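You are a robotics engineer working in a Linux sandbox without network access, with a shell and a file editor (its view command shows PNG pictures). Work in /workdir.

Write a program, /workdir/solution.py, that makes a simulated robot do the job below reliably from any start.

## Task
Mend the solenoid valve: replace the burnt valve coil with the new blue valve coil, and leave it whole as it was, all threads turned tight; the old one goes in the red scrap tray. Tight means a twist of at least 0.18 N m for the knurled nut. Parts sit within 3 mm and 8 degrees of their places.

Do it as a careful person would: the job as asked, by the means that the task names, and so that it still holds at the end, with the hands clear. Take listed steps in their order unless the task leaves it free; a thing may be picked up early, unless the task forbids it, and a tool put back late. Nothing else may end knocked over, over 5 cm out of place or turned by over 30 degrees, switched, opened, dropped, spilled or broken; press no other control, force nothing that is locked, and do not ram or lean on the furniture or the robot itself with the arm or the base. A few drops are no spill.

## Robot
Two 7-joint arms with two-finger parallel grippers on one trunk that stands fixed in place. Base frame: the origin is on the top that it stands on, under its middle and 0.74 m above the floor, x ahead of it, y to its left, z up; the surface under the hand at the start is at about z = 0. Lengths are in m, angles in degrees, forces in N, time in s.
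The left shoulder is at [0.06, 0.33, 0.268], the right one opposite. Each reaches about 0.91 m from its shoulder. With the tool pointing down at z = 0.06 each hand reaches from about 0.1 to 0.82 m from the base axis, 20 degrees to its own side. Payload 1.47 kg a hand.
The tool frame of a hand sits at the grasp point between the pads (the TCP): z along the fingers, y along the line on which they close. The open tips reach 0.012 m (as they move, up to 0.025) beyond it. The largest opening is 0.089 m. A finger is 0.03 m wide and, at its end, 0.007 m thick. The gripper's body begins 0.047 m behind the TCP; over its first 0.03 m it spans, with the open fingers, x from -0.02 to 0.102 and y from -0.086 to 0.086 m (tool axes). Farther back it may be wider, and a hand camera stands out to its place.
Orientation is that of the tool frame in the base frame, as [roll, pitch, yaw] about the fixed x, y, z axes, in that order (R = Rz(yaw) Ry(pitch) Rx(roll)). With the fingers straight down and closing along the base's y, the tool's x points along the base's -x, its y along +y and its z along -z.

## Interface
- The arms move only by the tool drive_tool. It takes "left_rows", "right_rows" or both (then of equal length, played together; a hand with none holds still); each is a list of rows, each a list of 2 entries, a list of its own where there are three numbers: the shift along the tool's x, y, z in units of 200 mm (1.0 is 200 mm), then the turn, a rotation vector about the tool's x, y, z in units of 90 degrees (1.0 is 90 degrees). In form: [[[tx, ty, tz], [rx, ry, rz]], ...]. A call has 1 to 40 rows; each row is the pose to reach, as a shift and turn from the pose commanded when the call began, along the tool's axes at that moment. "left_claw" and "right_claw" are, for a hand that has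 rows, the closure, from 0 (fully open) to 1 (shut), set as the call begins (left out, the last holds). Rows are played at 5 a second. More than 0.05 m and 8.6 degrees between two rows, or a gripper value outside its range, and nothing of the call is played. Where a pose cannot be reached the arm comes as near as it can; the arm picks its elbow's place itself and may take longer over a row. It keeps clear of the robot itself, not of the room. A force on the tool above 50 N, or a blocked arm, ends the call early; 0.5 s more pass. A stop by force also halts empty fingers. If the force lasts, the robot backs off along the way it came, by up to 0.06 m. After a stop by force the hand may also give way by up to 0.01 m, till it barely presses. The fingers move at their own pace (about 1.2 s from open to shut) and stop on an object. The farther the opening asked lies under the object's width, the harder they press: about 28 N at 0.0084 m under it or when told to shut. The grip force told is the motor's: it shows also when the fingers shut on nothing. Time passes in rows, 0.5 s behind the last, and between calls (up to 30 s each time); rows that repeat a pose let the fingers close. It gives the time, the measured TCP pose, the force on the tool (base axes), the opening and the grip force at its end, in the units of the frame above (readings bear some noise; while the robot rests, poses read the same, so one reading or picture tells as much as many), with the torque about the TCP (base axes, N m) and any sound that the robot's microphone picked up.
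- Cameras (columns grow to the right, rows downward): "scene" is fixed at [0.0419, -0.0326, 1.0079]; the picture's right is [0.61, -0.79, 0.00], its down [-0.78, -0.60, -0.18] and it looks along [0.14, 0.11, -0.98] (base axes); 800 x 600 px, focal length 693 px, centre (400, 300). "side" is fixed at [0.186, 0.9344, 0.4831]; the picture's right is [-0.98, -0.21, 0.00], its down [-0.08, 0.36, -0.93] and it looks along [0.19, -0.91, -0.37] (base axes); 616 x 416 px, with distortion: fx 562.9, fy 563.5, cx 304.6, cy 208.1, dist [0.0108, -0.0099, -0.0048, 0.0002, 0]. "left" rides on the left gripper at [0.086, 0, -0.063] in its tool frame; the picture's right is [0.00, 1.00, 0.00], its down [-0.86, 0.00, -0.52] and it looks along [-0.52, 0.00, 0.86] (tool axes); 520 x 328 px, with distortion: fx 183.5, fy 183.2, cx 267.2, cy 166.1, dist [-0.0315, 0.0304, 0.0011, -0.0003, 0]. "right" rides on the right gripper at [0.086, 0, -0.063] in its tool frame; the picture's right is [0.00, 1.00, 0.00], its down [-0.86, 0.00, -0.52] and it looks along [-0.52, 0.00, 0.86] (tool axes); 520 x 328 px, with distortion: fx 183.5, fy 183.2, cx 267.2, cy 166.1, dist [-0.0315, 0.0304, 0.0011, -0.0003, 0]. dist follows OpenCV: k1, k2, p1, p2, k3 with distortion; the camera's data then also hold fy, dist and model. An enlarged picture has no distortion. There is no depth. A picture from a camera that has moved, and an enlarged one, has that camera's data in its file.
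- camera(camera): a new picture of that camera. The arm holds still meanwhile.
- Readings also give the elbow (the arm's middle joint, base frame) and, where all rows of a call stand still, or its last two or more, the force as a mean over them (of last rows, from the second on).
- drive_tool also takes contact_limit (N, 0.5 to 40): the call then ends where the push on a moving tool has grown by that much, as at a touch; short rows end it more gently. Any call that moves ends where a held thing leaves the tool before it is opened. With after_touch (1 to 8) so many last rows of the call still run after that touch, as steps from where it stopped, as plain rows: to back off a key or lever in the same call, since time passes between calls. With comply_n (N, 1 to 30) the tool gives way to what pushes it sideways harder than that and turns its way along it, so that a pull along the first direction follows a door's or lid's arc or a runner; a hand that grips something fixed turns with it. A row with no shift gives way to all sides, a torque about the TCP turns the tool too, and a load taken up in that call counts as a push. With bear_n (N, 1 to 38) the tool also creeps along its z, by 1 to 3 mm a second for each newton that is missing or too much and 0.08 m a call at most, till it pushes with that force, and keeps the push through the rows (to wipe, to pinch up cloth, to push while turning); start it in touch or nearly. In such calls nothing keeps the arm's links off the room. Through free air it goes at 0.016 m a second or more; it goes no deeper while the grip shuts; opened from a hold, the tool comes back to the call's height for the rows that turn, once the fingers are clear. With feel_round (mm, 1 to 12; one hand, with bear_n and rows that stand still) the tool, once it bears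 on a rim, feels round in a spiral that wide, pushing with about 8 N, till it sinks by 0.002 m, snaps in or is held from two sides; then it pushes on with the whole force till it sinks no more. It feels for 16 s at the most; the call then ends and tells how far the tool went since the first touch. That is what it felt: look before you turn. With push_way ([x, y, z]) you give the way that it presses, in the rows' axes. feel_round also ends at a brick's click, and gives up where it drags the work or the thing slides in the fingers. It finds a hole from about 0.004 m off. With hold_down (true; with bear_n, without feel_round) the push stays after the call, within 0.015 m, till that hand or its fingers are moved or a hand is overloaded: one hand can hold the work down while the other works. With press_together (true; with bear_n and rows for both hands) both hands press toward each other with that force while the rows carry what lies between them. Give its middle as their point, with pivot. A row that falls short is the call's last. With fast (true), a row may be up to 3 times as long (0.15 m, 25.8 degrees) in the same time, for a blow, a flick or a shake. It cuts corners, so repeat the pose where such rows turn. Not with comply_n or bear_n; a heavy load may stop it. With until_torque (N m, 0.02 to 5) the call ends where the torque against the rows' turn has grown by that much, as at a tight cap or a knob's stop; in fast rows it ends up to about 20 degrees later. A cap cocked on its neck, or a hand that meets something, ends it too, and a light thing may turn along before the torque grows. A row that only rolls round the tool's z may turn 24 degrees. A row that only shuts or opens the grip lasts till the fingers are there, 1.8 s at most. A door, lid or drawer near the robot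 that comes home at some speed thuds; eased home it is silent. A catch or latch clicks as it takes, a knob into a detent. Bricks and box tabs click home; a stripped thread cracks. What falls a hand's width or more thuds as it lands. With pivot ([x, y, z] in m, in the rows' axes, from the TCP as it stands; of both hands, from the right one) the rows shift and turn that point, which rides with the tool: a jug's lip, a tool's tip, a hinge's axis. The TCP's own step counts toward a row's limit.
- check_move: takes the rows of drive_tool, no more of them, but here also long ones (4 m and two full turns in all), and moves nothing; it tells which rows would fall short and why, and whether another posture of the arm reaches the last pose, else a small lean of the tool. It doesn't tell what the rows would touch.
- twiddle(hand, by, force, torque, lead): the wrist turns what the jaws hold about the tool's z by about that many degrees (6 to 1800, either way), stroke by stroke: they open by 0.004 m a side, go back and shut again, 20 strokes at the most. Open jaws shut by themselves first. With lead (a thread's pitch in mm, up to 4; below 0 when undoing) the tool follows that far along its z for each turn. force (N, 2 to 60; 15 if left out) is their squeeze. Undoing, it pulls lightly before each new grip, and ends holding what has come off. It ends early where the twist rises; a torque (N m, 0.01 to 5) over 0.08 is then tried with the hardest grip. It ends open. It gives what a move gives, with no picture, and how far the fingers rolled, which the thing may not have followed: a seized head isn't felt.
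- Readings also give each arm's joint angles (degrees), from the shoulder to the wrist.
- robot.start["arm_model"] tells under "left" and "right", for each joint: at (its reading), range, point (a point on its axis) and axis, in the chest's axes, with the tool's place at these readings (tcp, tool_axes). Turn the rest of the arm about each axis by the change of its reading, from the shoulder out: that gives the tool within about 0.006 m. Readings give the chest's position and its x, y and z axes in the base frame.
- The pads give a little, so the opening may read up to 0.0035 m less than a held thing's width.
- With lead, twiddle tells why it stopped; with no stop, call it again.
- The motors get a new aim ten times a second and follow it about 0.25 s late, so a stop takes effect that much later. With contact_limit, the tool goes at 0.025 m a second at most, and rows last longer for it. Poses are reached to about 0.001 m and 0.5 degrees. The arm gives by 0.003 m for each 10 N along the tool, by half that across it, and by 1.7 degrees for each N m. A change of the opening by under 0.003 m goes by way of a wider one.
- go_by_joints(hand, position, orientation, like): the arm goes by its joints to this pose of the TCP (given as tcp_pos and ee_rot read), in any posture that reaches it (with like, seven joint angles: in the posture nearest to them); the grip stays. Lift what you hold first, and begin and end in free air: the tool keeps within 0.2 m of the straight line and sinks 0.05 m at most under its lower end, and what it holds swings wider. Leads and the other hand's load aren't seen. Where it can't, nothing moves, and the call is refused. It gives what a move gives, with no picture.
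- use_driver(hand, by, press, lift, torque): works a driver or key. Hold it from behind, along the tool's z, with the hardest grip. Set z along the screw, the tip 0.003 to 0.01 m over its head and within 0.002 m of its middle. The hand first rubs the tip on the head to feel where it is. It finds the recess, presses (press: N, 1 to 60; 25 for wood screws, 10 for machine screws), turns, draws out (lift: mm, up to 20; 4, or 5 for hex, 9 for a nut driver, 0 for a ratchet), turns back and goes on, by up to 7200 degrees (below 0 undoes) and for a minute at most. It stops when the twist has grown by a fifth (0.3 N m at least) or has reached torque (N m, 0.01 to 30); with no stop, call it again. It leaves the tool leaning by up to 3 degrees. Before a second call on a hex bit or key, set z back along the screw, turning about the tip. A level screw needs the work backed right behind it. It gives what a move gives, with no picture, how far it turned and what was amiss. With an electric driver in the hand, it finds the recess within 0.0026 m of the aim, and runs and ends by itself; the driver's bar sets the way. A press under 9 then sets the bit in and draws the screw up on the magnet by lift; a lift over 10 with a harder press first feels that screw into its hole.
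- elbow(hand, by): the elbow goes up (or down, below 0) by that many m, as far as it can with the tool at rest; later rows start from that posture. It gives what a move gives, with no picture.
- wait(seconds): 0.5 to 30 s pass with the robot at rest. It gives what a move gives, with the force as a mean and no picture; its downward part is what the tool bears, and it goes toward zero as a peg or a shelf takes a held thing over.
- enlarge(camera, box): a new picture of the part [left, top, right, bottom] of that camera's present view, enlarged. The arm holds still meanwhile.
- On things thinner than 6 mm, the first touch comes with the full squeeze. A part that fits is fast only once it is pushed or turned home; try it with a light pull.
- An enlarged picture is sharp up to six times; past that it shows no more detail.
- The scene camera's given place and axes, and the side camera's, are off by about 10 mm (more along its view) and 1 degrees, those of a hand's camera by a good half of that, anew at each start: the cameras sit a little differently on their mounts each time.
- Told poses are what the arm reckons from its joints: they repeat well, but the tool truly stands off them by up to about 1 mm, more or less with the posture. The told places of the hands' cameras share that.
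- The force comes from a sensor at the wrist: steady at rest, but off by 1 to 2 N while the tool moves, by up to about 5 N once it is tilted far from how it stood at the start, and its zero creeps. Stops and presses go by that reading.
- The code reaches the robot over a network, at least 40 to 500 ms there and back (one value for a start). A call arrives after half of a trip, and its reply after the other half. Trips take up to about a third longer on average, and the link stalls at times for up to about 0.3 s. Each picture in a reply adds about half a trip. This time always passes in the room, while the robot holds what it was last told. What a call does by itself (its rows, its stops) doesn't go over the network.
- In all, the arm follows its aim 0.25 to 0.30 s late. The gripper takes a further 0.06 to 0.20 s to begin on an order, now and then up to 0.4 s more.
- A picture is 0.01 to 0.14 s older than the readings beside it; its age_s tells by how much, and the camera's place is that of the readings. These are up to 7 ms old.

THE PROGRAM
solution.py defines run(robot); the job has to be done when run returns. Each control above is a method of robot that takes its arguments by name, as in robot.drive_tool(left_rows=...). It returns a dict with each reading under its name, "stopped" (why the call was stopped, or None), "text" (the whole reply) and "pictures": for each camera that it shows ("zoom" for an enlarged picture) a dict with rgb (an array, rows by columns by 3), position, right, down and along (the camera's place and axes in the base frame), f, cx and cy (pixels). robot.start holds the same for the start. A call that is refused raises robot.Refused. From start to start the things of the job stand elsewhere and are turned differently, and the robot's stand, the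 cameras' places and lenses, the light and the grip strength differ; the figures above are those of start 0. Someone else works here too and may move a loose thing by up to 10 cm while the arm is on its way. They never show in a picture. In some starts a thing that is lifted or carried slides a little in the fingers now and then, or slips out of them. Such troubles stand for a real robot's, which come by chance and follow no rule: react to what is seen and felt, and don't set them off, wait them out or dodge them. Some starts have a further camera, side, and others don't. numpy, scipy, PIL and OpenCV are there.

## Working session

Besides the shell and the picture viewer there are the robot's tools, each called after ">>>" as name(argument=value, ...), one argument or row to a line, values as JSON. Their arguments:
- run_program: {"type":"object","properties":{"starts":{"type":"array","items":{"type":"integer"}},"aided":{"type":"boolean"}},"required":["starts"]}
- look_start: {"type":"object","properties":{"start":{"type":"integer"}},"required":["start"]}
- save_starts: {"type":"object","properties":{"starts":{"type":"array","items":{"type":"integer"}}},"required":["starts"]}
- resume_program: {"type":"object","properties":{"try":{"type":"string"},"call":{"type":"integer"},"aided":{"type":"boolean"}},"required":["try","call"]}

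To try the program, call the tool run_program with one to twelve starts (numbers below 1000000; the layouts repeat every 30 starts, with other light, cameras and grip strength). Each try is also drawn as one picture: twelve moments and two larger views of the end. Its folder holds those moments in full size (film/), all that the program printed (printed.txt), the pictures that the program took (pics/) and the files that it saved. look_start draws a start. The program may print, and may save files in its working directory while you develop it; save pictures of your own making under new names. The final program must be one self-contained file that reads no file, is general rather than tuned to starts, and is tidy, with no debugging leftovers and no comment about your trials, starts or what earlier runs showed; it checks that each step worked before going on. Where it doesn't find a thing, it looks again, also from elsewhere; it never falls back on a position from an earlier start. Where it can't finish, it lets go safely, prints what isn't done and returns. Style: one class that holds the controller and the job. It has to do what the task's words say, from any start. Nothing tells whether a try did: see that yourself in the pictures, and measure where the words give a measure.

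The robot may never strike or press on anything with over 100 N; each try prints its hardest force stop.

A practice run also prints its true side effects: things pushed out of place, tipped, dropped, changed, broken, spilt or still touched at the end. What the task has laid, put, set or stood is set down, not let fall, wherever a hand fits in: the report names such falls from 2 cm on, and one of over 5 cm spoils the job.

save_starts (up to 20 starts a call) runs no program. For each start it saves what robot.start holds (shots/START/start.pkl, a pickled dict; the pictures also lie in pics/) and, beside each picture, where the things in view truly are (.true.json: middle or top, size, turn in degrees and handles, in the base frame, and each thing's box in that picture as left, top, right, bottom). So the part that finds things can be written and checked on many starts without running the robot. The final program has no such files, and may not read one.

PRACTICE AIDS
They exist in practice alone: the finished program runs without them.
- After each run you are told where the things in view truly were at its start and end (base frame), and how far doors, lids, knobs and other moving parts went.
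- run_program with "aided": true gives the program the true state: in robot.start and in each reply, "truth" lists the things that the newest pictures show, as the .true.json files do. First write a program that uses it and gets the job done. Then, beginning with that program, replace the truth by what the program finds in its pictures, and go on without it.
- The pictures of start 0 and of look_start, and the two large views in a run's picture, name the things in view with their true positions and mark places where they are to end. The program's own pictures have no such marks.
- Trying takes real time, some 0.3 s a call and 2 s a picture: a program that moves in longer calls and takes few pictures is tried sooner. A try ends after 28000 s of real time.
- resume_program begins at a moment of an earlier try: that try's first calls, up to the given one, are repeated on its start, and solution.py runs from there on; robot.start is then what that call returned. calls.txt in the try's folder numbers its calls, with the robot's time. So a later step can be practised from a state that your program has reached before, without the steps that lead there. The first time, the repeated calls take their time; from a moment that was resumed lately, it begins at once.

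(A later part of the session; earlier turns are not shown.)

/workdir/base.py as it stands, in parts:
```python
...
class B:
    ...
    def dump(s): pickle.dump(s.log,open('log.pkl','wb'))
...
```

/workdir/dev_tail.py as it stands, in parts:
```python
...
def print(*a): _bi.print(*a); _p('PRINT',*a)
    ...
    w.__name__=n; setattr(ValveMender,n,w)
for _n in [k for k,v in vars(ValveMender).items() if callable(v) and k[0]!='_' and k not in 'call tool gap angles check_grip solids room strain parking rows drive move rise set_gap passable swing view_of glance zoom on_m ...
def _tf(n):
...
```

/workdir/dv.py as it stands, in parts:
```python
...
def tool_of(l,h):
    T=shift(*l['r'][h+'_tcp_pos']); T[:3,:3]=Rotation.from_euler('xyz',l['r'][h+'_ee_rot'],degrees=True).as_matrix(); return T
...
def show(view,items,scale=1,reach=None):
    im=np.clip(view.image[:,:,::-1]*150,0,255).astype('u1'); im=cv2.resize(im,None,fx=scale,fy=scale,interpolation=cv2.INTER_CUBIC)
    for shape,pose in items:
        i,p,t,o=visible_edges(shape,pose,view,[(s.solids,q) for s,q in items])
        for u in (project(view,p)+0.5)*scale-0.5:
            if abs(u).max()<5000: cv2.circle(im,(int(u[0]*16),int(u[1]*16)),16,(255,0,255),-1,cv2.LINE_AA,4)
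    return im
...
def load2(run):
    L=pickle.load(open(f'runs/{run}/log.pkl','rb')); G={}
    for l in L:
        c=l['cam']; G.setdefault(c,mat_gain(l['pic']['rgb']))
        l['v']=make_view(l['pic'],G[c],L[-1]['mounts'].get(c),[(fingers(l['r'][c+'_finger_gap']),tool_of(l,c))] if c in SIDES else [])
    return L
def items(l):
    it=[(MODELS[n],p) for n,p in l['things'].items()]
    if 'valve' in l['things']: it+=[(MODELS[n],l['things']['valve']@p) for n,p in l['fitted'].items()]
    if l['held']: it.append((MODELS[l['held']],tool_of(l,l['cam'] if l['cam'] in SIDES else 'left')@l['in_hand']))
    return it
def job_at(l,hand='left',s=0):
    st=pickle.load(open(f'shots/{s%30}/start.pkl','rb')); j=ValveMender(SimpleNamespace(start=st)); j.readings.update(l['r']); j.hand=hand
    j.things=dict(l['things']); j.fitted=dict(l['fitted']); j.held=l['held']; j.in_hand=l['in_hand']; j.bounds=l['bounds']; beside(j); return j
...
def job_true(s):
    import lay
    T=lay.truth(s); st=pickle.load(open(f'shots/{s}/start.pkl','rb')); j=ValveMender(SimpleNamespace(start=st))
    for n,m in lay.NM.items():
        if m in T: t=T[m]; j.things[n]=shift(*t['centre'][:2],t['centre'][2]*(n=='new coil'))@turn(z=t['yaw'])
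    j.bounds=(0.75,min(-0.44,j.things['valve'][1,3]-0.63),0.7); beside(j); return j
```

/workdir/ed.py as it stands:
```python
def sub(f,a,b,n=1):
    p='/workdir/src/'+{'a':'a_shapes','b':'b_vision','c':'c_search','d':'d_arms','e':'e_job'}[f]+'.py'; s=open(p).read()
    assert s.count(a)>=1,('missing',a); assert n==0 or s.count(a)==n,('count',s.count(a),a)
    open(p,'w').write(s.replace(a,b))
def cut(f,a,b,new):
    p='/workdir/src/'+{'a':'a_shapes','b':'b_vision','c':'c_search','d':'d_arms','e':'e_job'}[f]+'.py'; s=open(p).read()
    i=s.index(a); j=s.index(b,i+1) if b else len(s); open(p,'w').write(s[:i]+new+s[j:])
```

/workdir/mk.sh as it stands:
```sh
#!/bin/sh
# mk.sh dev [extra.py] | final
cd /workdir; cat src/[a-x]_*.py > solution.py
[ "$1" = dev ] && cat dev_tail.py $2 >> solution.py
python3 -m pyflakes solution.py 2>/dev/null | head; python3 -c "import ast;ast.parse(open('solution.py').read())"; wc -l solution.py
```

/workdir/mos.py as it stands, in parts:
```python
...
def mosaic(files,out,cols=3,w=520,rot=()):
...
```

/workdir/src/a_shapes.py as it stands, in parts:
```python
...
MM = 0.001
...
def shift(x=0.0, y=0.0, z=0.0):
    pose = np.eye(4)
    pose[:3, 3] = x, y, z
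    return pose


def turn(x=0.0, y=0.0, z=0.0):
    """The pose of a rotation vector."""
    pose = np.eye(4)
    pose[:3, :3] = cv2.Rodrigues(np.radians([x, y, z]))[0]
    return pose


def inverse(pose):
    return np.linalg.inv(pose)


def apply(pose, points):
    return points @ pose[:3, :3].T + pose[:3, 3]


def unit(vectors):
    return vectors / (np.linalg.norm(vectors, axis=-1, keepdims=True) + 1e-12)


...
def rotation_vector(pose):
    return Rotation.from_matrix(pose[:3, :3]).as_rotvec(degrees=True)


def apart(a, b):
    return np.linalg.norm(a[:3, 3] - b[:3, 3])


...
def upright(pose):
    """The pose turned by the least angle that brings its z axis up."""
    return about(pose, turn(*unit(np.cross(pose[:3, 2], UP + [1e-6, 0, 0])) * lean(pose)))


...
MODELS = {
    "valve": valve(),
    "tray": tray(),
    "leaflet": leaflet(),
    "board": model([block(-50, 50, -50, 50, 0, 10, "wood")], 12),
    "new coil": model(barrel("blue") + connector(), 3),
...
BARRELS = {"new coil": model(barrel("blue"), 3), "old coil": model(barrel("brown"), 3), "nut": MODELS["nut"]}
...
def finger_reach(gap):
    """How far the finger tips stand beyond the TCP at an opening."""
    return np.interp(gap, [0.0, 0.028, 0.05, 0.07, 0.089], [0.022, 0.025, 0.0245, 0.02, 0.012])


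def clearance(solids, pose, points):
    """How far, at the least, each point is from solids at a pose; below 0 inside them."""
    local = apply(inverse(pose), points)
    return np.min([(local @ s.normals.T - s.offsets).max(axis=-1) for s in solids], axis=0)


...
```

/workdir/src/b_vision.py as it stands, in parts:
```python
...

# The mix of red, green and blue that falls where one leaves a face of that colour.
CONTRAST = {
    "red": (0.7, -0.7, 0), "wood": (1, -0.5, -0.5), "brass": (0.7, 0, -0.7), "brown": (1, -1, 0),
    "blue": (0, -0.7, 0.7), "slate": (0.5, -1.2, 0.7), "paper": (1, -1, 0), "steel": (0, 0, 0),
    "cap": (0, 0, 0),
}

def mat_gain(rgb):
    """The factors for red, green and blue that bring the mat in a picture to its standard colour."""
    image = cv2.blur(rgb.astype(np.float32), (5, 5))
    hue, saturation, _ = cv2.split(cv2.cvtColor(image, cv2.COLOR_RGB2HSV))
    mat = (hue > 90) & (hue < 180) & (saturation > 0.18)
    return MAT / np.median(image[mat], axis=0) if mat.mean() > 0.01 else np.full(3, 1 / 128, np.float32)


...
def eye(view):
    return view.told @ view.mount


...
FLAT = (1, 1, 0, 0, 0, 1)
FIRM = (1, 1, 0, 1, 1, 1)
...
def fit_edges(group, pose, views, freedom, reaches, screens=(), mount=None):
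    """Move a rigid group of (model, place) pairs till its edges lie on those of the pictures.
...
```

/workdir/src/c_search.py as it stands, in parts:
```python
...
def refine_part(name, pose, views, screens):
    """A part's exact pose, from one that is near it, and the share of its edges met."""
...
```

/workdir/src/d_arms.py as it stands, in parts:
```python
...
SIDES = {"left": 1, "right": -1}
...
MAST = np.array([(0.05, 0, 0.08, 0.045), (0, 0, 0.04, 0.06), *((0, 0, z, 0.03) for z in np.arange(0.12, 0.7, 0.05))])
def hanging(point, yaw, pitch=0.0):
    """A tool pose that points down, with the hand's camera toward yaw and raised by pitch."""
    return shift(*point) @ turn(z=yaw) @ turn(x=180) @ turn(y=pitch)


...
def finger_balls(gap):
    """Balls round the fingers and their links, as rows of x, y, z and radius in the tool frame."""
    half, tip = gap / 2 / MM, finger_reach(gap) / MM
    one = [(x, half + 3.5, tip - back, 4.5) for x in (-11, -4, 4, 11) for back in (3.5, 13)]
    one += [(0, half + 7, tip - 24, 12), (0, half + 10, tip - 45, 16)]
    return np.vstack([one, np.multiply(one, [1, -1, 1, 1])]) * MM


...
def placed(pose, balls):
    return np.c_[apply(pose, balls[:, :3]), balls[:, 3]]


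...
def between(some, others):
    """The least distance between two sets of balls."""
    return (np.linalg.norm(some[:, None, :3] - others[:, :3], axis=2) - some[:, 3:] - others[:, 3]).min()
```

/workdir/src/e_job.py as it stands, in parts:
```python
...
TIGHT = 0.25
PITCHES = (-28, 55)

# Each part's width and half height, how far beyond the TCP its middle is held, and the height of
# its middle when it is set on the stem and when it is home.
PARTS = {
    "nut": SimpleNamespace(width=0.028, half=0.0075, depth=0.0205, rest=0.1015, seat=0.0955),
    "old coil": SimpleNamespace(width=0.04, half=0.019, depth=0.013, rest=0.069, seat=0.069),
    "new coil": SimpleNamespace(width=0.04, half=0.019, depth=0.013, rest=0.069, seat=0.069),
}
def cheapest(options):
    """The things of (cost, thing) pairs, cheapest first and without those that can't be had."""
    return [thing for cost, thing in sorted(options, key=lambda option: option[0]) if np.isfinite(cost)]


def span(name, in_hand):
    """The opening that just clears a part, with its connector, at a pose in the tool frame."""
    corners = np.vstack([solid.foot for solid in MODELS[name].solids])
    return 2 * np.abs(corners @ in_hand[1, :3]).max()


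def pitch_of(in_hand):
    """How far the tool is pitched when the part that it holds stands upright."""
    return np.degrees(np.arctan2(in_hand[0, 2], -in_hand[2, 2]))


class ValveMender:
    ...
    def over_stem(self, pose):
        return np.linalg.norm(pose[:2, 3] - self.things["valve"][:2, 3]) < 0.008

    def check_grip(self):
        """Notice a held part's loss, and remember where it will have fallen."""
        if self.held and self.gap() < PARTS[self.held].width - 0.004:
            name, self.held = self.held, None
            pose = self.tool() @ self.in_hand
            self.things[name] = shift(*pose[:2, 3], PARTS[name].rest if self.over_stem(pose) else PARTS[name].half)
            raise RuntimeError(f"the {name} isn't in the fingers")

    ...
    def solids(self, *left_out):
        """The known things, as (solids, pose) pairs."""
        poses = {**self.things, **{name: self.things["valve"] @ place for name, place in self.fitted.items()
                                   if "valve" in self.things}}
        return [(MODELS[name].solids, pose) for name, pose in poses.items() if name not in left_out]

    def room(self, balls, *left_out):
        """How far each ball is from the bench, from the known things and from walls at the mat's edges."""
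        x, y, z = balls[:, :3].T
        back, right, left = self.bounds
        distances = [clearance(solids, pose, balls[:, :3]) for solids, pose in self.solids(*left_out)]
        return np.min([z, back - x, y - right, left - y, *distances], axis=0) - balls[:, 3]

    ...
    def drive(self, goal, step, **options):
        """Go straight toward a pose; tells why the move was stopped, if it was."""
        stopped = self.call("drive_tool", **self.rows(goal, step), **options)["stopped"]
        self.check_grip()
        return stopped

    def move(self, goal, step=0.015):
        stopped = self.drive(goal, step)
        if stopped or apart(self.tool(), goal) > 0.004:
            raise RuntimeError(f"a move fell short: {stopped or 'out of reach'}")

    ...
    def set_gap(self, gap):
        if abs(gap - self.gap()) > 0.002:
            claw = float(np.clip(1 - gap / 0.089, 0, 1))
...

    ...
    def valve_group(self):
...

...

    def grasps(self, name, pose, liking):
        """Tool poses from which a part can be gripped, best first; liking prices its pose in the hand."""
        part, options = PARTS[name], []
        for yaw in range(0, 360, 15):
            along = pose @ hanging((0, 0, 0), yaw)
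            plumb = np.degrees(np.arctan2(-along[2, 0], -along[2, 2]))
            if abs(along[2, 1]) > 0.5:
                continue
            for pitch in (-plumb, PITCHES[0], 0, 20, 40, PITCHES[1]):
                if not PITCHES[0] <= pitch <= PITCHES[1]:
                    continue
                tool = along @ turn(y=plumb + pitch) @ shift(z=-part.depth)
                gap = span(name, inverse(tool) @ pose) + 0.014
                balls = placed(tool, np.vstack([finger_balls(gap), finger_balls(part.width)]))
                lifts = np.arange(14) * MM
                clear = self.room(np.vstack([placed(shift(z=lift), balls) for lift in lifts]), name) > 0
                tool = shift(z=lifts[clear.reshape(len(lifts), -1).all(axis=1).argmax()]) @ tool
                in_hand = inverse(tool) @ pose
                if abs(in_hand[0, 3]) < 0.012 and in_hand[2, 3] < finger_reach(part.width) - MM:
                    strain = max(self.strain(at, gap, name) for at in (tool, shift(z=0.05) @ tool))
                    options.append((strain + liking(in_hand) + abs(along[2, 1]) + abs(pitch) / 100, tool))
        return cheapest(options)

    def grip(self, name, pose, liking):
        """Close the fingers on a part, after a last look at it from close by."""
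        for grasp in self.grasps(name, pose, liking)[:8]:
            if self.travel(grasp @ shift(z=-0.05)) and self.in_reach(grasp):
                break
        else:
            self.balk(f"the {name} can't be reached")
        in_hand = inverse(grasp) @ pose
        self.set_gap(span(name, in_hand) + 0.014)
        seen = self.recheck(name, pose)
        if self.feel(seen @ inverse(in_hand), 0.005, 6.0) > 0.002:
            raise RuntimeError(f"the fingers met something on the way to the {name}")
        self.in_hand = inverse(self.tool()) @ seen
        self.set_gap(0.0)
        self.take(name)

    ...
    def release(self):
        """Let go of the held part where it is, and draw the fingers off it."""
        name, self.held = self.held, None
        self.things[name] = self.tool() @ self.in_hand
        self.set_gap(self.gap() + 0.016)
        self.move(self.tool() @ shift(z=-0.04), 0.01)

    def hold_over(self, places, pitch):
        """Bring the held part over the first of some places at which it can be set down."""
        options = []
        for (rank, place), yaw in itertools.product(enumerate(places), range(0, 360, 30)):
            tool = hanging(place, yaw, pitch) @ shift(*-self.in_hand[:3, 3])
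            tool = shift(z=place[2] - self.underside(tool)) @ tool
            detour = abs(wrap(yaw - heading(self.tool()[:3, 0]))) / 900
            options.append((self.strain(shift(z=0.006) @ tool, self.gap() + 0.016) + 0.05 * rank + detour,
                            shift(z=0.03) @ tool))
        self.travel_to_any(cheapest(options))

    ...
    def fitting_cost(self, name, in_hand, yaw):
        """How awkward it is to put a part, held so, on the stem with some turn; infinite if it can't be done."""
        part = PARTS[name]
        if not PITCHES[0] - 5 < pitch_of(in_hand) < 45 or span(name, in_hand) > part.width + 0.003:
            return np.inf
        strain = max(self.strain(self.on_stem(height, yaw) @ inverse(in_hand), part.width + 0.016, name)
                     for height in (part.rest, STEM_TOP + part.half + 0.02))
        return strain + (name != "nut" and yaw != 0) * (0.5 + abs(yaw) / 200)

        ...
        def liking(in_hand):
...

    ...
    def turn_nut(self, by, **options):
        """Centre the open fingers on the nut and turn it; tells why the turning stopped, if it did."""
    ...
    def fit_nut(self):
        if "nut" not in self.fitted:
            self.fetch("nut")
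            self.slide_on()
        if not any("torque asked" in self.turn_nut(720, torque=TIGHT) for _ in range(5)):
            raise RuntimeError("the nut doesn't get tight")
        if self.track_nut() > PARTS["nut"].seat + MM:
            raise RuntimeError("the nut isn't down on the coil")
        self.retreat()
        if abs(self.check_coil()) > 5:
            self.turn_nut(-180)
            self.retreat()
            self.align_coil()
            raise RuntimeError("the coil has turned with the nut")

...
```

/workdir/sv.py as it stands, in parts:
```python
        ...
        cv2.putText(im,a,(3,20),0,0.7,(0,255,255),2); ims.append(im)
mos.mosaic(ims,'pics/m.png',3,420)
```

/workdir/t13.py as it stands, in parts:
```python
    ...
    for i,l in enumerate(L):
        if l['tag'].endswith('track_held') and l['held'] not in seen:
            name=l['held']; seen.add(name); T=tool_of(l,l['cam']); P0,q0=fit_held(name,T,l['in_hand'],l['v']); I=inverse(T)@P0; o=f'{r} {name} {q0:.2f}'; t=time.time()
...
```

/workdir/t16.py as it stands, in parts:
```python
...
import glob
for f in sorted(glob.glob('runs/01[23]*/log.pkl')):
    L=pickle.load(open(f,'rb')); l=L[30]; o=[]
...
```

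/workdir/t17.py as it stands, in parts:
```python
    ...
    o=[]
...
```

```bash
cd /workdir && cat > t18.py <<'E'
# coverage of grasps over random resting poses, pushed against what is near
from dv import *
import sys
from multiprocessing import Pool
cv2.setNumThreads(1)
def one(k):
    rng=np.random.default_rng(k); j=job_true(k%30); name=['nut','new coil'][k//30%2]
    j.things.pop('new coil',None); j.things.pop('nut',None); j.things.pop('old coil',None)
    j.fitted={'new coil':shift(z=0.069)} if name=='nut' else {}
    V=j.things['valve']; fixed=np.vstack([MAST,*[[*a.points[0,:2],z,0.06] for a in j.arms.values() for z in(0,0.03)]])
    def pen(P):
        pts=apply(P,MODELS[name].edges.point); return min(*(clearance(s,p,pts).min() for s,p in j.solids()),between(np.c_[pts,pts[:,0]*0],fixed)+0.005,P[0,3]-0.03)
    while 1:
        tilt=rng.choice([0,90,180],p=[.4,.35,.25]); P=V@shift(*rng.normal(size=2)*0.08)@turn(z=rng.uniform(0,360))@turn(x=tilt)@turn(z=rng.uniform(100,260))
        P[2,3]-=apply(P,MODELS[name].edges.point)[:,2].min(); loc=(inverse(V)@P)[:3,3]
        on=abs(loc[0])<0.07 and abs(loc[1])<0.05; P[2,3]+=0.0114*on
        if abs((inverse(j.things['tray'])@P)[:2,3]).max()<0.06: P[2,3]+=0.0042
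        if pen(P)>0: break
    if rng.random()<0.5 and not on:
        d=shift(*unit(P[:2,3]-V[:2,3]+rng.normal(size=2)*0.05)*0.002)
        for _ in range(50):
            if pen(d@P)>0: P=d@P
    j.things[name]=P; n=0
    for j.hand in SIDES:
        n=len(j.grasps(name,P,lambda h:0))
        if n: break
    pts=apply(P,MODELS[name].edges.point); c={m:round(clearance(MODELS[m].solids,p,pts).min()*1000) for m,p in j.things.items() if m!=name}
    return n,(k,name,tilt,'plate' if on else '',(P[:2,3]*1000).round(),((inverse(V)@P)[:2,3]*1000).round(),{a:b for a,b in c.items() if b<25})
R=Pool(2).map(one,[int(a) for a in sys.argv[1:]] or range(360),4)
for n,r in R:
    if not n: print(*r)
print(sum(n==0 for n,r in R),len(R))
E
time OMP_NUM_THREADS=1 python3 t18.py | tail -1
python3 - <<'E'
from ed import *
cut('e','    def grasps(','    def grip(','''    def grasps(self, name, pose, liking):
        """Tool poses from which a part can be gripped, best first; liking prices its pose in the hand.

        The fingers close across the part or, where there is no room for that, onto its two ends.
        """
        part, options = PARTS[name], []
        ways = [*(hanging((0, 0, 0), yaw) for yaw in range(0, 360, 15)), turn(x=90), turn(x=-90)]
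        for along in (pose @ way for way in ways):
            plumb = np.degrees(np.arctan2(-along[2, 0], -along[2, 2]))
            for pitch in (-plumb, PITCHES[0], -14, 0, 20, 40, PITCHES[1]):
                if abs(along[2, 1]) > 0.5 or not PITCHES[0] <= pitch <= PITCHES[1]:
                    continue
                centred = along @ turn(y=plumb + pitch) @ shift(z=-part.depth)
                gap = span(name, inverse(centred) @ pose) + SPARE
                tool = self.edge_away(centred, np.vstack([finger_balls(gap), finger_balls(gap - SPARE)]), name)
                in_hand = inverse(tool) @ pose
                if abs(in_hand[0, 3]) < 0.012 and in_hand[2, 3] < finger_reach(part.width) - MM:
                    strain = max(self.strain(at, gap, name) for at in (tool, shift(z=0.05) @ tool))
                    oddness = abs(along[2, 1]) + abs(pitch) / 100 + 20 * abs(in_hand[1, 2]) + 100 * abs(in_hand[0, 3])
                    options.append((strain + liking(in_hand) + oddness, tool))
        return cheapest(options)

    def edge_away(self, tool, balls, *left_out):
        """A tool pose raised, and moved aside if need be, by the little that frees some balls on it."""
        poses = [shift(z=lift * MM) @ tool @ shift(aside * MM) for aside in (0, -4, 4, -8, 8) for lift in range(12)]
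        poses.sort(key=lambda pose: apart(pose, tool) + np.linalg.norm((pose - tool)[:2, 3]))
        clear = self.room(np.vstack([placed(pose, balls) for pose in poses]), *left_out) > 0
        return poses[clear.reshape(len(poses), -1).all(axis=1).argmax()]

''')
sub('e','self.set_gap(span(name, in_hand) + 0.014)','self.set_gap(span(name, in_hand) + SPARE)')
sub('e','''PITCHES = (-28, 55)
''','''PITCHES = (-28, 55)
SPARE = 0.012
''')
sub('e','''def pitch_of(in_hand):
    """How far the tool is pitched when the part that it holds stands upright."""
    return np.degrees(np.arctan2(in_hand[0, 2], -in_hand[2, 2]))
''','''def by_its_ends(in_hand):
    return abs(in_hand[1, 2]) > 0.7


def pitch_of(in_hand):
    """How far the tool is pitched when the part that it holds stands upright."""
    return 0.0 if by_its_ends(in_hand) else np.degrees(np.arctan2(in_hand[0, 2], -in_hand[2, 2]))
''')
sub('e','''        if self.held and self.gap() < PARTS[self.held].width - 0.004:
            name, self.held = self.held, None
            pose = self.tool() @ self.in_hand
            self.things[name] = shift(*pose[:2, 3], PARTS[name].rest if self.over_stem(pose) else PARTS[name].half)
''','''        part = PARTS.get(self.held)
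        if part and self.gap() < (2 * part.half if by_its_ends(self.in_hand) else part.width) - 0.004:
            name, self.held = self.held, None
            pose = self.tool() @ self.in_hand
            self.things[name] = shift(*pose[:2, 3], part.rest if self.over_stem(pose) else part.half)
''')
sub('e','''        if not PITCHES[0] - 5 < pitch_of(in_hand) < 45 or span(name, in_hand) > part.width + 0.003:
''','''        askew = not PITCHES[0] - 5 < pitch_of(in_hand) < 45
        if askew or by_its_ends(in_hand) or span(name, in_hand) > part.width + 0.003:
''')
E
python3 t17.py 64_63 65_134 86_68 64_99 73_164; time OMP_NUM_THREADS=1 python3 t18.py
```

```text
64_63 new coil [182.96 -57.71  20.63] yaw 18.5 lean 89.8 {'valve': 13, 'tray': -2, 'old coil': 42} [('left', 4, 0.4), ('right', 5, 0.4)]
65_134 nut [433.87  93.94   8.4 ] yaw -102.7 lean 1.4 {'leaflet': 0, 'valve': 34} [('left', 0, 1.1), ('right', 0, 1.3)]
86_68 new coil [ 477.35 -202.62   20.35] yaw 12.7 lean 90.0 {'leaflet': 7} [('left', 14, 0.6), ('right', 16, 0.4)]
64_99 nut [167.95 -24.03  16.04] yaw -19.3 lean 133.8 {'valve': 0, 'tray': 43, 'new coil': 1} [('left', 4, 0.5), ('right', 2, 0.5)]
73_164 nut [439.65  11.28  13.73] yaw -32.1 lean 46.9 {'leaflet': 26, 'valve': 0} [('left', 4, 0.5), ('right', 3, 0.5)]multiprocessing.pool.RemoteTraceback: 
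"""
Traceback (most recent call last):
  File "/workdir/t18.py", line 17, in one
    if abs((inverse(j.things['tray'])@P)[:2,3]).max()<0.06: P[2,3]+=0.0042
                    ~~~~~~~~^^^^^^^^
KeyError: 'tray'
"""

The above exception was the direct cause of the following exception:

Traceback (most recent call last):
  File "/workdir/t18.py", line 29, in <module>
    R=Pool(2).map(one,[int(a) for a in sys.argv[1:]] or range(360),4)
KeyError: 'tray'

real	1m14.066s
user	2m23.039s
sys	0m2.210s
multiprocessing.pool.RemoteTraceback: 
"""
Traceback (most recent call last):
  File "/workdir/t18.py", line 17, in one
    if abs((inverse(j.things['tray'])@P)[:2,3]).max()<0.06: P[2,3]+=0.0042
                    ~~~~~~~~^^^^^^^^
KeyError: 'tray'
"""

The above exception was the direct cause of the following exception:

Traceback (most recent call last):
  File "/workdir/t18.py", line 29, in <module>
    R=Pool(2).map(one,[int(a) for a in sys.argv[1:]] or range(360),4)
KeyError: 'tray'

real	2m21.863s
user	4m36.595s
sys	0m2.305s
```

```bash
cd /workdir && grep -c "edge_away\|by_its_ends" src/e_job.py && sed -i "s/        if abs((inverse(j.things\['tray'\])/        if 'tray' in j.things and abs((inverse(j.things['tray'])/" t18.py && time OMP_NUM_THREADS=1 python3 t18.py
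```

```text
6
2 nut 0 plate [167. 209.] [-42. -33.] {'valve': 0}
47 new coil 90  [ 74. -28.] [  13. -220.] {}
61 nut 0 plate [112.  -3.] [ 29. -45.] {'valve': 0}
63 nut 90  [282. -34.] [ 192. -135.] {'tray': 0}
94 new coil 90  [69. 33.] [  45. -132.] {}
108 new coil 0  [ 71. -23.] [ 124. -185.] {}
144 nut 0  [392.  73.] [-73.  67.] {'leaflet': 1, 'valve': 4}
183 nut 180  [473. 163.] [23. 81.] {'leaflet': 7, 'valve': 18}
226 new coil 90  [74. 17.] [ 175. -192.] {}
243 nut 90  [487. 187.] [ 1. 99.] {'leaflet': 0}
244 nut 0  [60. 20.] [  59. -138.] {}
253 nut 0  [430.  72.] [-10.  69.] {'valve': 5}
333 new coil 180  [356.  -5.] [173. -57.] {'tray': 0}
334 new coil 90  [72. 13.] [  63. -124.] {}
14 360
real	2m41.809s
user	5m16.027s
sys	0m2.718s
```

```bash
cd /workdir && cat t13.py; cat > t19.py <<'E'
from dv import *
import sys,glob
D=[]
for f in sorted(glob.glob('runs/01[23]*/log.pkl')):
    r=f.split('/')[1]; L=load2(r)
    D+=[(r[-2:],i,l) for i,l in enumerate(L) if l['held']=='old coil' and l['tag'].endswith('track_held')][::3]
pickle.dump(D,open('oldheld.pkl','wb'))
ims=[]
for r,i,l in D[::3][:6]:
    P,q=refine_part('old coil',tool_of(l,l['cam'])@l['in_hand'],[l['v']],[]); im=show(l['v'],[(BARRELS['old coil'],P)]); cv2.putText(im,'%s %d %.2f'%(r,i,q),(3,20),0,0.7,(0,255,255),2); ims.append(im)
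mos.mosaic(ims,'pics/m.png',3,420)
for c in [(1,-1,0),(0,0,0),(1,-0.5,-0.5),(0.6,-1,0),(1,-1,-0.3)]:
    CONTRAST['brown']=c
    print(c,np.array([refine_part('old coil',tool_of(l,l['cam'])@l['in_hand'],[l['v']],[])[1] for r,i,l in D]))
E
python3 t19.py
```

```text
from dv import *
rng=np.random.default_rng(1)
for r in('012_start30','012_start33','012_start78','012_start32'):
    L=load2(r); seen=set()
    for i,l in enumerate(L):
        if l['tag'].endswith('track_held') and l['held'] not in seen:
            name=l['held']; seen.add(name); T=tool_of(l,l['cam']); P0,q0=fit_held(name,T,l['in_hand'],l['v']); I=inverse(T)@P0; o=f'{r} {name} {q0:.2f}'; t=time.time()
            for k in range(5):
                g=shift(rng.uniform(-.012,.012),0,rng.uniform(-.015,.015))@about(I,turn(y=rng.uniform(-40,40)))
                P,q=fit_held(name,T,g,l['v']); o+=' | %.2f %.1fmm %.0f'%(q,apart(P,P0)*1000,lean(inverse(P)@P0))
            print(o,'%.1fs'%((time.time()-t)/5))
(1, -1, 0) [0.83 0.93 0.83 0.84 0.88 0.79]
(0, 0, 0) [0.89 0.91 0.88 0.94 0.9  0.83]
(1, -0.5, -0.5) [0.83 0.93 0.85 0.87 0.92 0.79]
(0.6, -1, 0) [0.82 0.88 0.84 0.84 0.9  0.82]
(1, -1, -0.3) [0.84 0.91 0.84 0.85 0.9  0.83]
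```

View /workdir/pics/m.png

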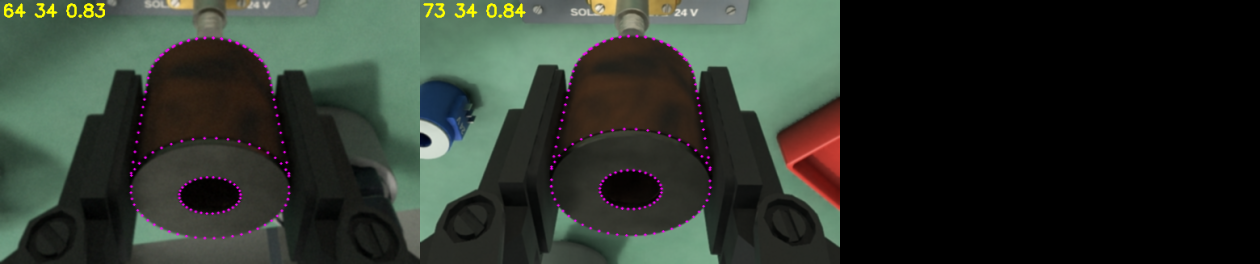

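```bash
cd /workdir && sed -i 's/\]\[::3\]$/]/' t19.py && cat >> t19.py <<'E'
# calibration with either contrast
for f in sorted(glob.glob('runs/013*/log.pkl')):
    r=f.split('/')[1]; L=load2(r); C=[l for l in L[:25] if 'calibrate' in l['tag'] and 'valve_views' in l['tag']]; j=job_at(L[25],C[0]['cam']); j.fitted=C[0]['fitted']; o=[]
    for c in [(1,-1,0),(0,0,0)]:
        CONTRAST['brown']=c; V=[l['v'] for l in C]; m=V[0].mount; m[:]=np.eye(4)
        P,_=fit_edges(j.valve_group(),C[0]['things']['valve'],V[::2],FLAT,[20,14,10,6,3],mount=m)
        if P[:3,0]@j.things['valve'][:3,0]<0: P=P@turn(z=180)
        P,q=fit_edges(j.valve_group(),P,V,FIRM,[3,2,1.5,1,1],mount=m); print(r[-2:],c,'%.2f'%q,pr(P),m[:3,3]*1000,rotation_vector(m))
E
python3 t19.py
```

```text
(1, -1, 0) [0.83 0.72 0.93 0.72 0.83 0.69 0.84 0.7  0.88 0.68 0.79 0.68]
(0, 0, 0) [0.89 0.85 0.91 0.93 0.88 0.86 0.94 0.94 0.9  0.88 0.83 0.89]
(1, -0.5, -0.5) [0.83 0.72 0.93 0.71 0.85 0.69 0.87 0.68 0.92 0.65 0.79 0.71]
(0.6, -1, 0) [0.82 0.74 0.88 0.7  0.84 0.73 0.84 0.71 0.9  0.7  0.82 0.8 ]
(1, -1, -0.3) [0.84 0.75 0.91 0.72 0.84 0.73 0.85 0.7  0.9  0.72 0.83 0.73]
64 (1, -1, 0) 0.88 [207.78  44.     0.  ] yaw -104.1 lean 0.2 [-1.82 -6.57 -1.28] [ 0.11  0.12 -0.08]
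64 (0, 0, 0) 0.93 [207.77  43.98   0.  ] yaw -104.1 lean 0.2 [-1.92 -6.59 -1.21] [ 0.1   0.15 -0.11]
65 (1, -1, 0) 0.90 [339.26 129.11   0.  ] yaw -95.7 lean 0.1 [ 0.71  1.64 -3.59] [-0.2  -0.58  0.32]
65 (0, 0, 0) 0.95 [339.29 129.1    0.  ] yaw -95.7 lean 0.1 [ 0.74  1.61 -3.53] [-0.21 -0.59  0.33]
70 (1, -1, 0) 0.88 [184.37 100.55   0.  ] yaw -120.0 lean 0.1 [-2.22 -1.98 -4.23] [ 0.22  0.14 -0.3 ]
70 (0, 0, 0) 0.92 [184.35 100.53   0.  ] yaw -120.0 lean 0.2 [-2.37 -1.98 -4.19] [ 0.22  0.18 -0.35]
73 (1, -1, 0) 0.89 [368.91  40.26   0.  ] yaw -71.9 lean 0.1 [ 1.02 -0.33 -3.69] [ 0.1  -0.02 -0.46]
73 (0, 0, 0) 0.94 [368.91  40.25   0.  ] yaw -71.9 lean 0.1 [ 1.06 -0.27 -3.63] [ 0.12 -0.03 -0.44]
75 (1, -1, 0) 0.89 [268.68 128.59   0.  ] yaw -93.4 lean 0.1 [  2.02  -1.35 -10.58] [-0.97  0.24 -0.02]
75 (0, 0, 0) 0.93 [268.68 128.57   0.  ] yaw -93.4 lean 0.1 [  1.91  -1.29 -10.53] [-0.95  0.27 -0.05]
86 (1, -1, 0) 0.90 [ 174.44 -198.57    0.  ] yaw -29.7 lean 0.1 [-0.61  1.89 -8.05] [-0.38 -0.11  0.22]
86 (0, 0, 0) 0.96 [ 174.47 -198.59    0.  ] yaw -29.6 lean 0.1 [-0.79  1.91 -7.99] [-0.37 -0.06  0.18]
```

```bash
cd /workdir && python3 - <<'E'
from ed import *
cut('b','# The mix of red, green and blue that falls','\n\n\ndef mat_gain','''# The mix of red, green and blue that falls where one leaves a face of that colour; zeros for any change.
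CONTRAST = {
    "red": (0.7, -0.7, 0), "wood": (1, -0.5, -0.5), "brass": (0.7, 0, -0.7), "blue": (0, -0.7, 0.7),
    "slate": (0.5, -1.2, 0.7), "paper": (1, -1, 0), "brown": (0, 0, 0), "steel": (0, 0, 0), "cap": (0, 0, 0),
}''')
sub('e','''        self.move(self.tool() @ shift(z=-0.04), 0.01)
''','''        self.drive(self.tool() @ shift(z=-0.04), 0.01)
''')
sub('e','''            options.append((self.strain(shift(z=0.006) @ tool, self.gap() + 0.016) + 0.05 * rank + detour,
                            shift(z=0.03) @ tool))
''','''            strain = max(self.strain(at, self.gap() + 0.016) for at in (shift(z=0.006) @ tool, tool @ shift(z=-0.04)))
            options.append((strain + 0.05 * rank + detour, shift(z=0.03) @ tool))
''')
E
sed -i 's/likely_places over_stem/likely_places over_stem edge_away/' dev_tail.py
grep -n twiddle runs/014_start91/calls.txt | cut -c1-200; grep -h "twidd" runs/013_start73/out.txt | tail -2 | cut -c1-600
cat > solution.py <<'E'
def run(robot):
    s=robot.start
    h='left' if s['left_tcp_pos'][2]<s['right_tcp_pos'][2] else 'right'
    def d(a,**k):
        r=robot.drive_tool(**{h+'_rows':[[[0,0,0],[0,0,a/90]]]*3},**{h+'_'+x:y for x,y in k.items()}); return r
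    print(s[h+'_torque'],s['text'][-300:])
    r=d(0,claw=1.0); r=d(0)
    o=[(r[h+'_ee_rot'][2],r[h+'_torque'][2])]
    for i in range(40):
        r=d(-1.0); o.append((r[h+'_ee_rot'][2],r[h+'_torque'][2]))
    print(o)
E
```

```text
30:30 92.1 s twiddle
39:39 153.8 s twiddle
48:48 215.3 s twiddle
57:57 234.3 s twiddle
160:160 425.4 s twiddle
169:169 478.1 s twiddle
178:178 531.3 s twiddle
187:187 554.3 s twiddle
      > twidd l {'by': 720, 'lead': 1.0, 'torque': 0.25} t1350 <367.8 40.8 116.5 y-162.5 l0.6v> F [0.2, -0.2, -1.1] Tz -0.01 g41.8 q [28, 0, 16, 137, 0, 42, -119] fingers rolled: 720.0 strokes: 5
      > twidd l {'by': 720, 'lead': 1.0, 'torque': 0.25} t1375 <367.4 41.2 116.0 y-76.1 l0.4v> F [-0.1, -0.3, -0.9] Tz -0.02 g41.8 q [34, 0, 9, 137, 0, 42, -33] STOP the twist at the wrist rose to the torque asked for fingers rolled: 85.0 strokes: 3
```

>>> resume_program(
  try="014_start91",
  call=187,
)

```text
start 91: the program ran to its end; ended at 607 s after 42 calls; force stops 0; side effects: sv nut is still touched; picture: runs/015_start91/film.png
truly, at the start (base frame, m): solenoid valve middle [0.153, 0.032, 0.049], turned -82.0 degrees; blue valve coil middle [0.227, 0.295, 0.019], turned -84.0 degrees; knurled nut middle [0.153, 0.032, 0.095], turned -82.0 degrees; burnt valve coil middle [0.149, 0.031, 0.069], turned -82.0 degrees; valve leaflet middle [0.458, 0.087, 0.133], turned -87.0 degrees; spares board middle [0.174, 0.232, 0.005], turned -102.0 degrees; red scrap tray middle [0.159, -0.143, 0.015], turned -97.0 degrees
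truly, at the end (base frame, m): solenoid valve middle [0.152, 0.033, 0.049], turned -82.0 degrees; blue valve coil middle [0.149, 0.032, 0.069], turned -82.0 degrees; knurled nut middle [0.152, 0.033, 0.096], turned -45.0 degrees; burnt valve coil middle [0.155, -0.141, 0.023], turned -149.0 degrees; red scrap tray top [0.159, -0.143, 0.004], turned 83.0 degrees; red scrap tray middle [0.159, -0.143, 0.015], turned -97.0 degrees; spares board middle [0.174, 0.232, 0.005], turned -102.0 degrees; valve leaflet middle [0.458, 0.087, 0.133], turned -87.0 degrees
[-0.02, -0.05, 0.02] t_joint angles: [-21.2, -31.3, -0.8, 123.9, -0.4, 87.5, -21.9]
right_elbow: [-0.0398, -0.2921, 0.5459]
chest position: [-0.0001, 0.0001, 0.268]
chest axes: [[1.0, 0.0, 0.0], [0.0, 1.0, 0.0], [0.0, 0.0, 1.0]]
fingers rolled: 10.0
strokes: 2
stopped: the twist at the wrist rose to the torque asked for
[(-2.6, 0.05), (-2.2, -0.08), (-0.8, -0.09), (0.1, -0.06), (0.9, -0.16), (2.1, -0.1), (3.0, -0.08), (4.0, -0.13), (5.0, -0.14), (5.9, -0.1), (7.0, -0.08), (8.2, -0.08), (9.1, -0.07), (10.0, -0.05), (11.1, -0.07), (12.0, -0.03), (13.0, -0.06), (14.0, -0.05), (15.1, -0.08), (16.1, -0.04), (17.0, -0.06), (18.1, -0.05), (19.0, -0.05), (20.3, -0.04), (21.2, 0.0), (22.2, -0.02), (23.1, -0.04), (24.1, -0.02), (25.0, -0.02), (26.2, -0.02), (27.2, -0.02), (28.2, -0.01), (29.1, -0.03), (30.1, 0.0), (31.1, -0.02), (32.3, 0.0), (33.2, -0.01), (34.2, -0.01), (35.2, -0.03), (36.2, 0.0), (37.1, -0.02)]
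```

```bash
cd /workdir && cat > solution.py <<'E'
def run(robot):
    s=robot.start
    h='left' if s['left_tcp_pos'][2]<s['right_tcp_pos'][2] else 'right'
    def d(a,n=1,**k):
        return robot.drive_tool(**{h+'_rows':[[[0,0,0],[0,0,a/90]]]*n},**{h+'_'+x:y for x,y in k.items()})
    def tr():
        T={t['name']:t for t in robot.camera(camera=h)['truth']}
        return [T[n]['yaw'] for n in('knurled nut','blue valve coil','solenoid valve') if n in T]
    print(robot.camera(camera=h)['truth'][:3])
    r=d(0,claw=1.0); r=d(0); print(r[h+'_gripper_force'],tr())
    for k in range(9):
        o=[]
        for i in range(4):
            r=d(2.0); o.append((r[h+'_ee_rot'][2],r[h+'_torque'][2]))
            if 'sound' in r['text']: print([l for l in r['text'].split('\n') if 'sound' in l])
        print(o,tr(),robot.wait(seconds=0.5)[h+'_torque'][2])
E
```

```text
(no output)
```

>>> resume_program(
  try="014_start91",
  call=187,
  aided=true,
)

```text
start 91: the program ran to its end; ended at 598 s after 58 calls; force stops 0; side effects: sv nut is still touched; picture: runs/016_start91/film.png
truly, at the start (base frame, m): solenoid valve middle [0.153, 0.032, 0.049], turned -82.0 degrees; blue valve coil middle [0.227, 0.295, 0.019], turned -84.0 degrees; knurled nut middle [0.153, 0.032, 0.095], turned -82.0 degrees; burnt valve coil middle [0.149, 0.031, 0.069], turned -82.0 degrees; valve leaflet middle [0.458, 0.087, 0.133], turned -87.0 degrees; spares board middle [0.174, 0.232, 0.005], turned -102.0 degrees; red scrap tray middle [0.159, -0.143, 0.015], turned -97.0 degrees
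truly, at the end (base frame, m): solenoid valve middle [0.152, 0.033, 0.049], turned -82.0 degrees; blue valve coil middle [0.149, 0.032, 0.069], turned -82.0 degrees; knurled nut middle [0.152, 0.033, 0.095], turned -95.0 degrees; burnt valve coil middle [0.155, -0.141, 0.023], turned -149.0 degrees; red scrap tray top [0.159, -0.143, 0.004], turned 83.0 degrees; red scrap tray middle [0.159, -0.143, 0.015], turned -97.0 degrees; spares board middle [0.174, 0.232, 0.005], turned -102.0 degrees; valve leaflet middle [0.458, 0.087, 0.133], turned -87.0 degrees
[{'name': 'solenoid valve', 'centre': [0.152, 0.033, 0.049], 'size': [0.14, 0.1, 0.097], 'yaw': -82.0, 'tilt': 0, 'foot_top_z': [0.0, 0.097]}, {'name': 'blue valve coil', 'centre': [0.149, 0.032, 0.069], 'size': [0.04, 0.047, 0.038], 'yaw': -82.0, 'tilt': 0, 'foot_top_z': [0.05, 0.088]}, {'name': 'knurled nut', 'centre': [0.152, 0.033, 0.095], 'size': [0.028, 0.028, 0.015], 'yaw': -83.0, 'tilt': 0, 'foot_top_z': [0.088, 0.103]}]
27.9 [-83.0, -82.0, -82.0]
[(-4.1, 0.26), (-6.2, 0.3), (-8.2, 0.3), (-10.0, 0.29)] [-88.0, -82.0, -82.0] 0.14
[(-12.1, 0.32), (-14.3, 0.28), (-16.2, 0.37), (-18.1, 0.33)] [-91.0, -82.0, -82.0] 0.16
[(-20.3, 0.27), (-22.4, 0.25), (-24.3, 0.26), (-26.4, 0.22)] [-92.0, -82.0, -82.0] 0.07
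[(-28.3, 0.19), (-30.5, 0.17), (-32.4, 0.13), (-34.5, 0.17)] [-92.0, -82.0, -82.0] 0.01
[(-36.4, 0.2), (-38.1, 0.27), (-40.1, 0.32), (-42.4, 0.27)] [-93.0, -82.0, -82.0] 0.21
[(-44.2, 0.26), (-46.2, 0.29), (-48.2, 0.24), (-50.4, 0.2)] [-93.0, -82.0, -82.0] -0.02
[(-52.5, 0.2), (-54.4, 0.18), (-56.1, 0.17), (-58.2, 0.23)] [-94.0, -82.0, -82.0] 0.11
[(-60.3, 0.31), (-62.0, 0.26), (-64.2, 0.38), (-66.0, 0.35)] [-94.0, -82.0, -82.0] -0.01
[(-68.0, 0.29), (-70.3, 0.26), (-72.0, 0.2), (-74.5, 0.2)] [-95.0, -82.0, -82.0] 0.06
```

```bash
cd /workdir && python3 - <<'E'
from ed import *
sub('e','''            raise RuntimeError("the nut doesn't get tight")
''','''            raise RuntimeError("the nut doesn't get tight")
        if "torque asked" not in self.turn_nut(90, torque=TIGHT):
            raise RuntimeError("the nut gives when it is tried again")
''')
E
./mk.sh dev
```

```text
1642 solution.py
```

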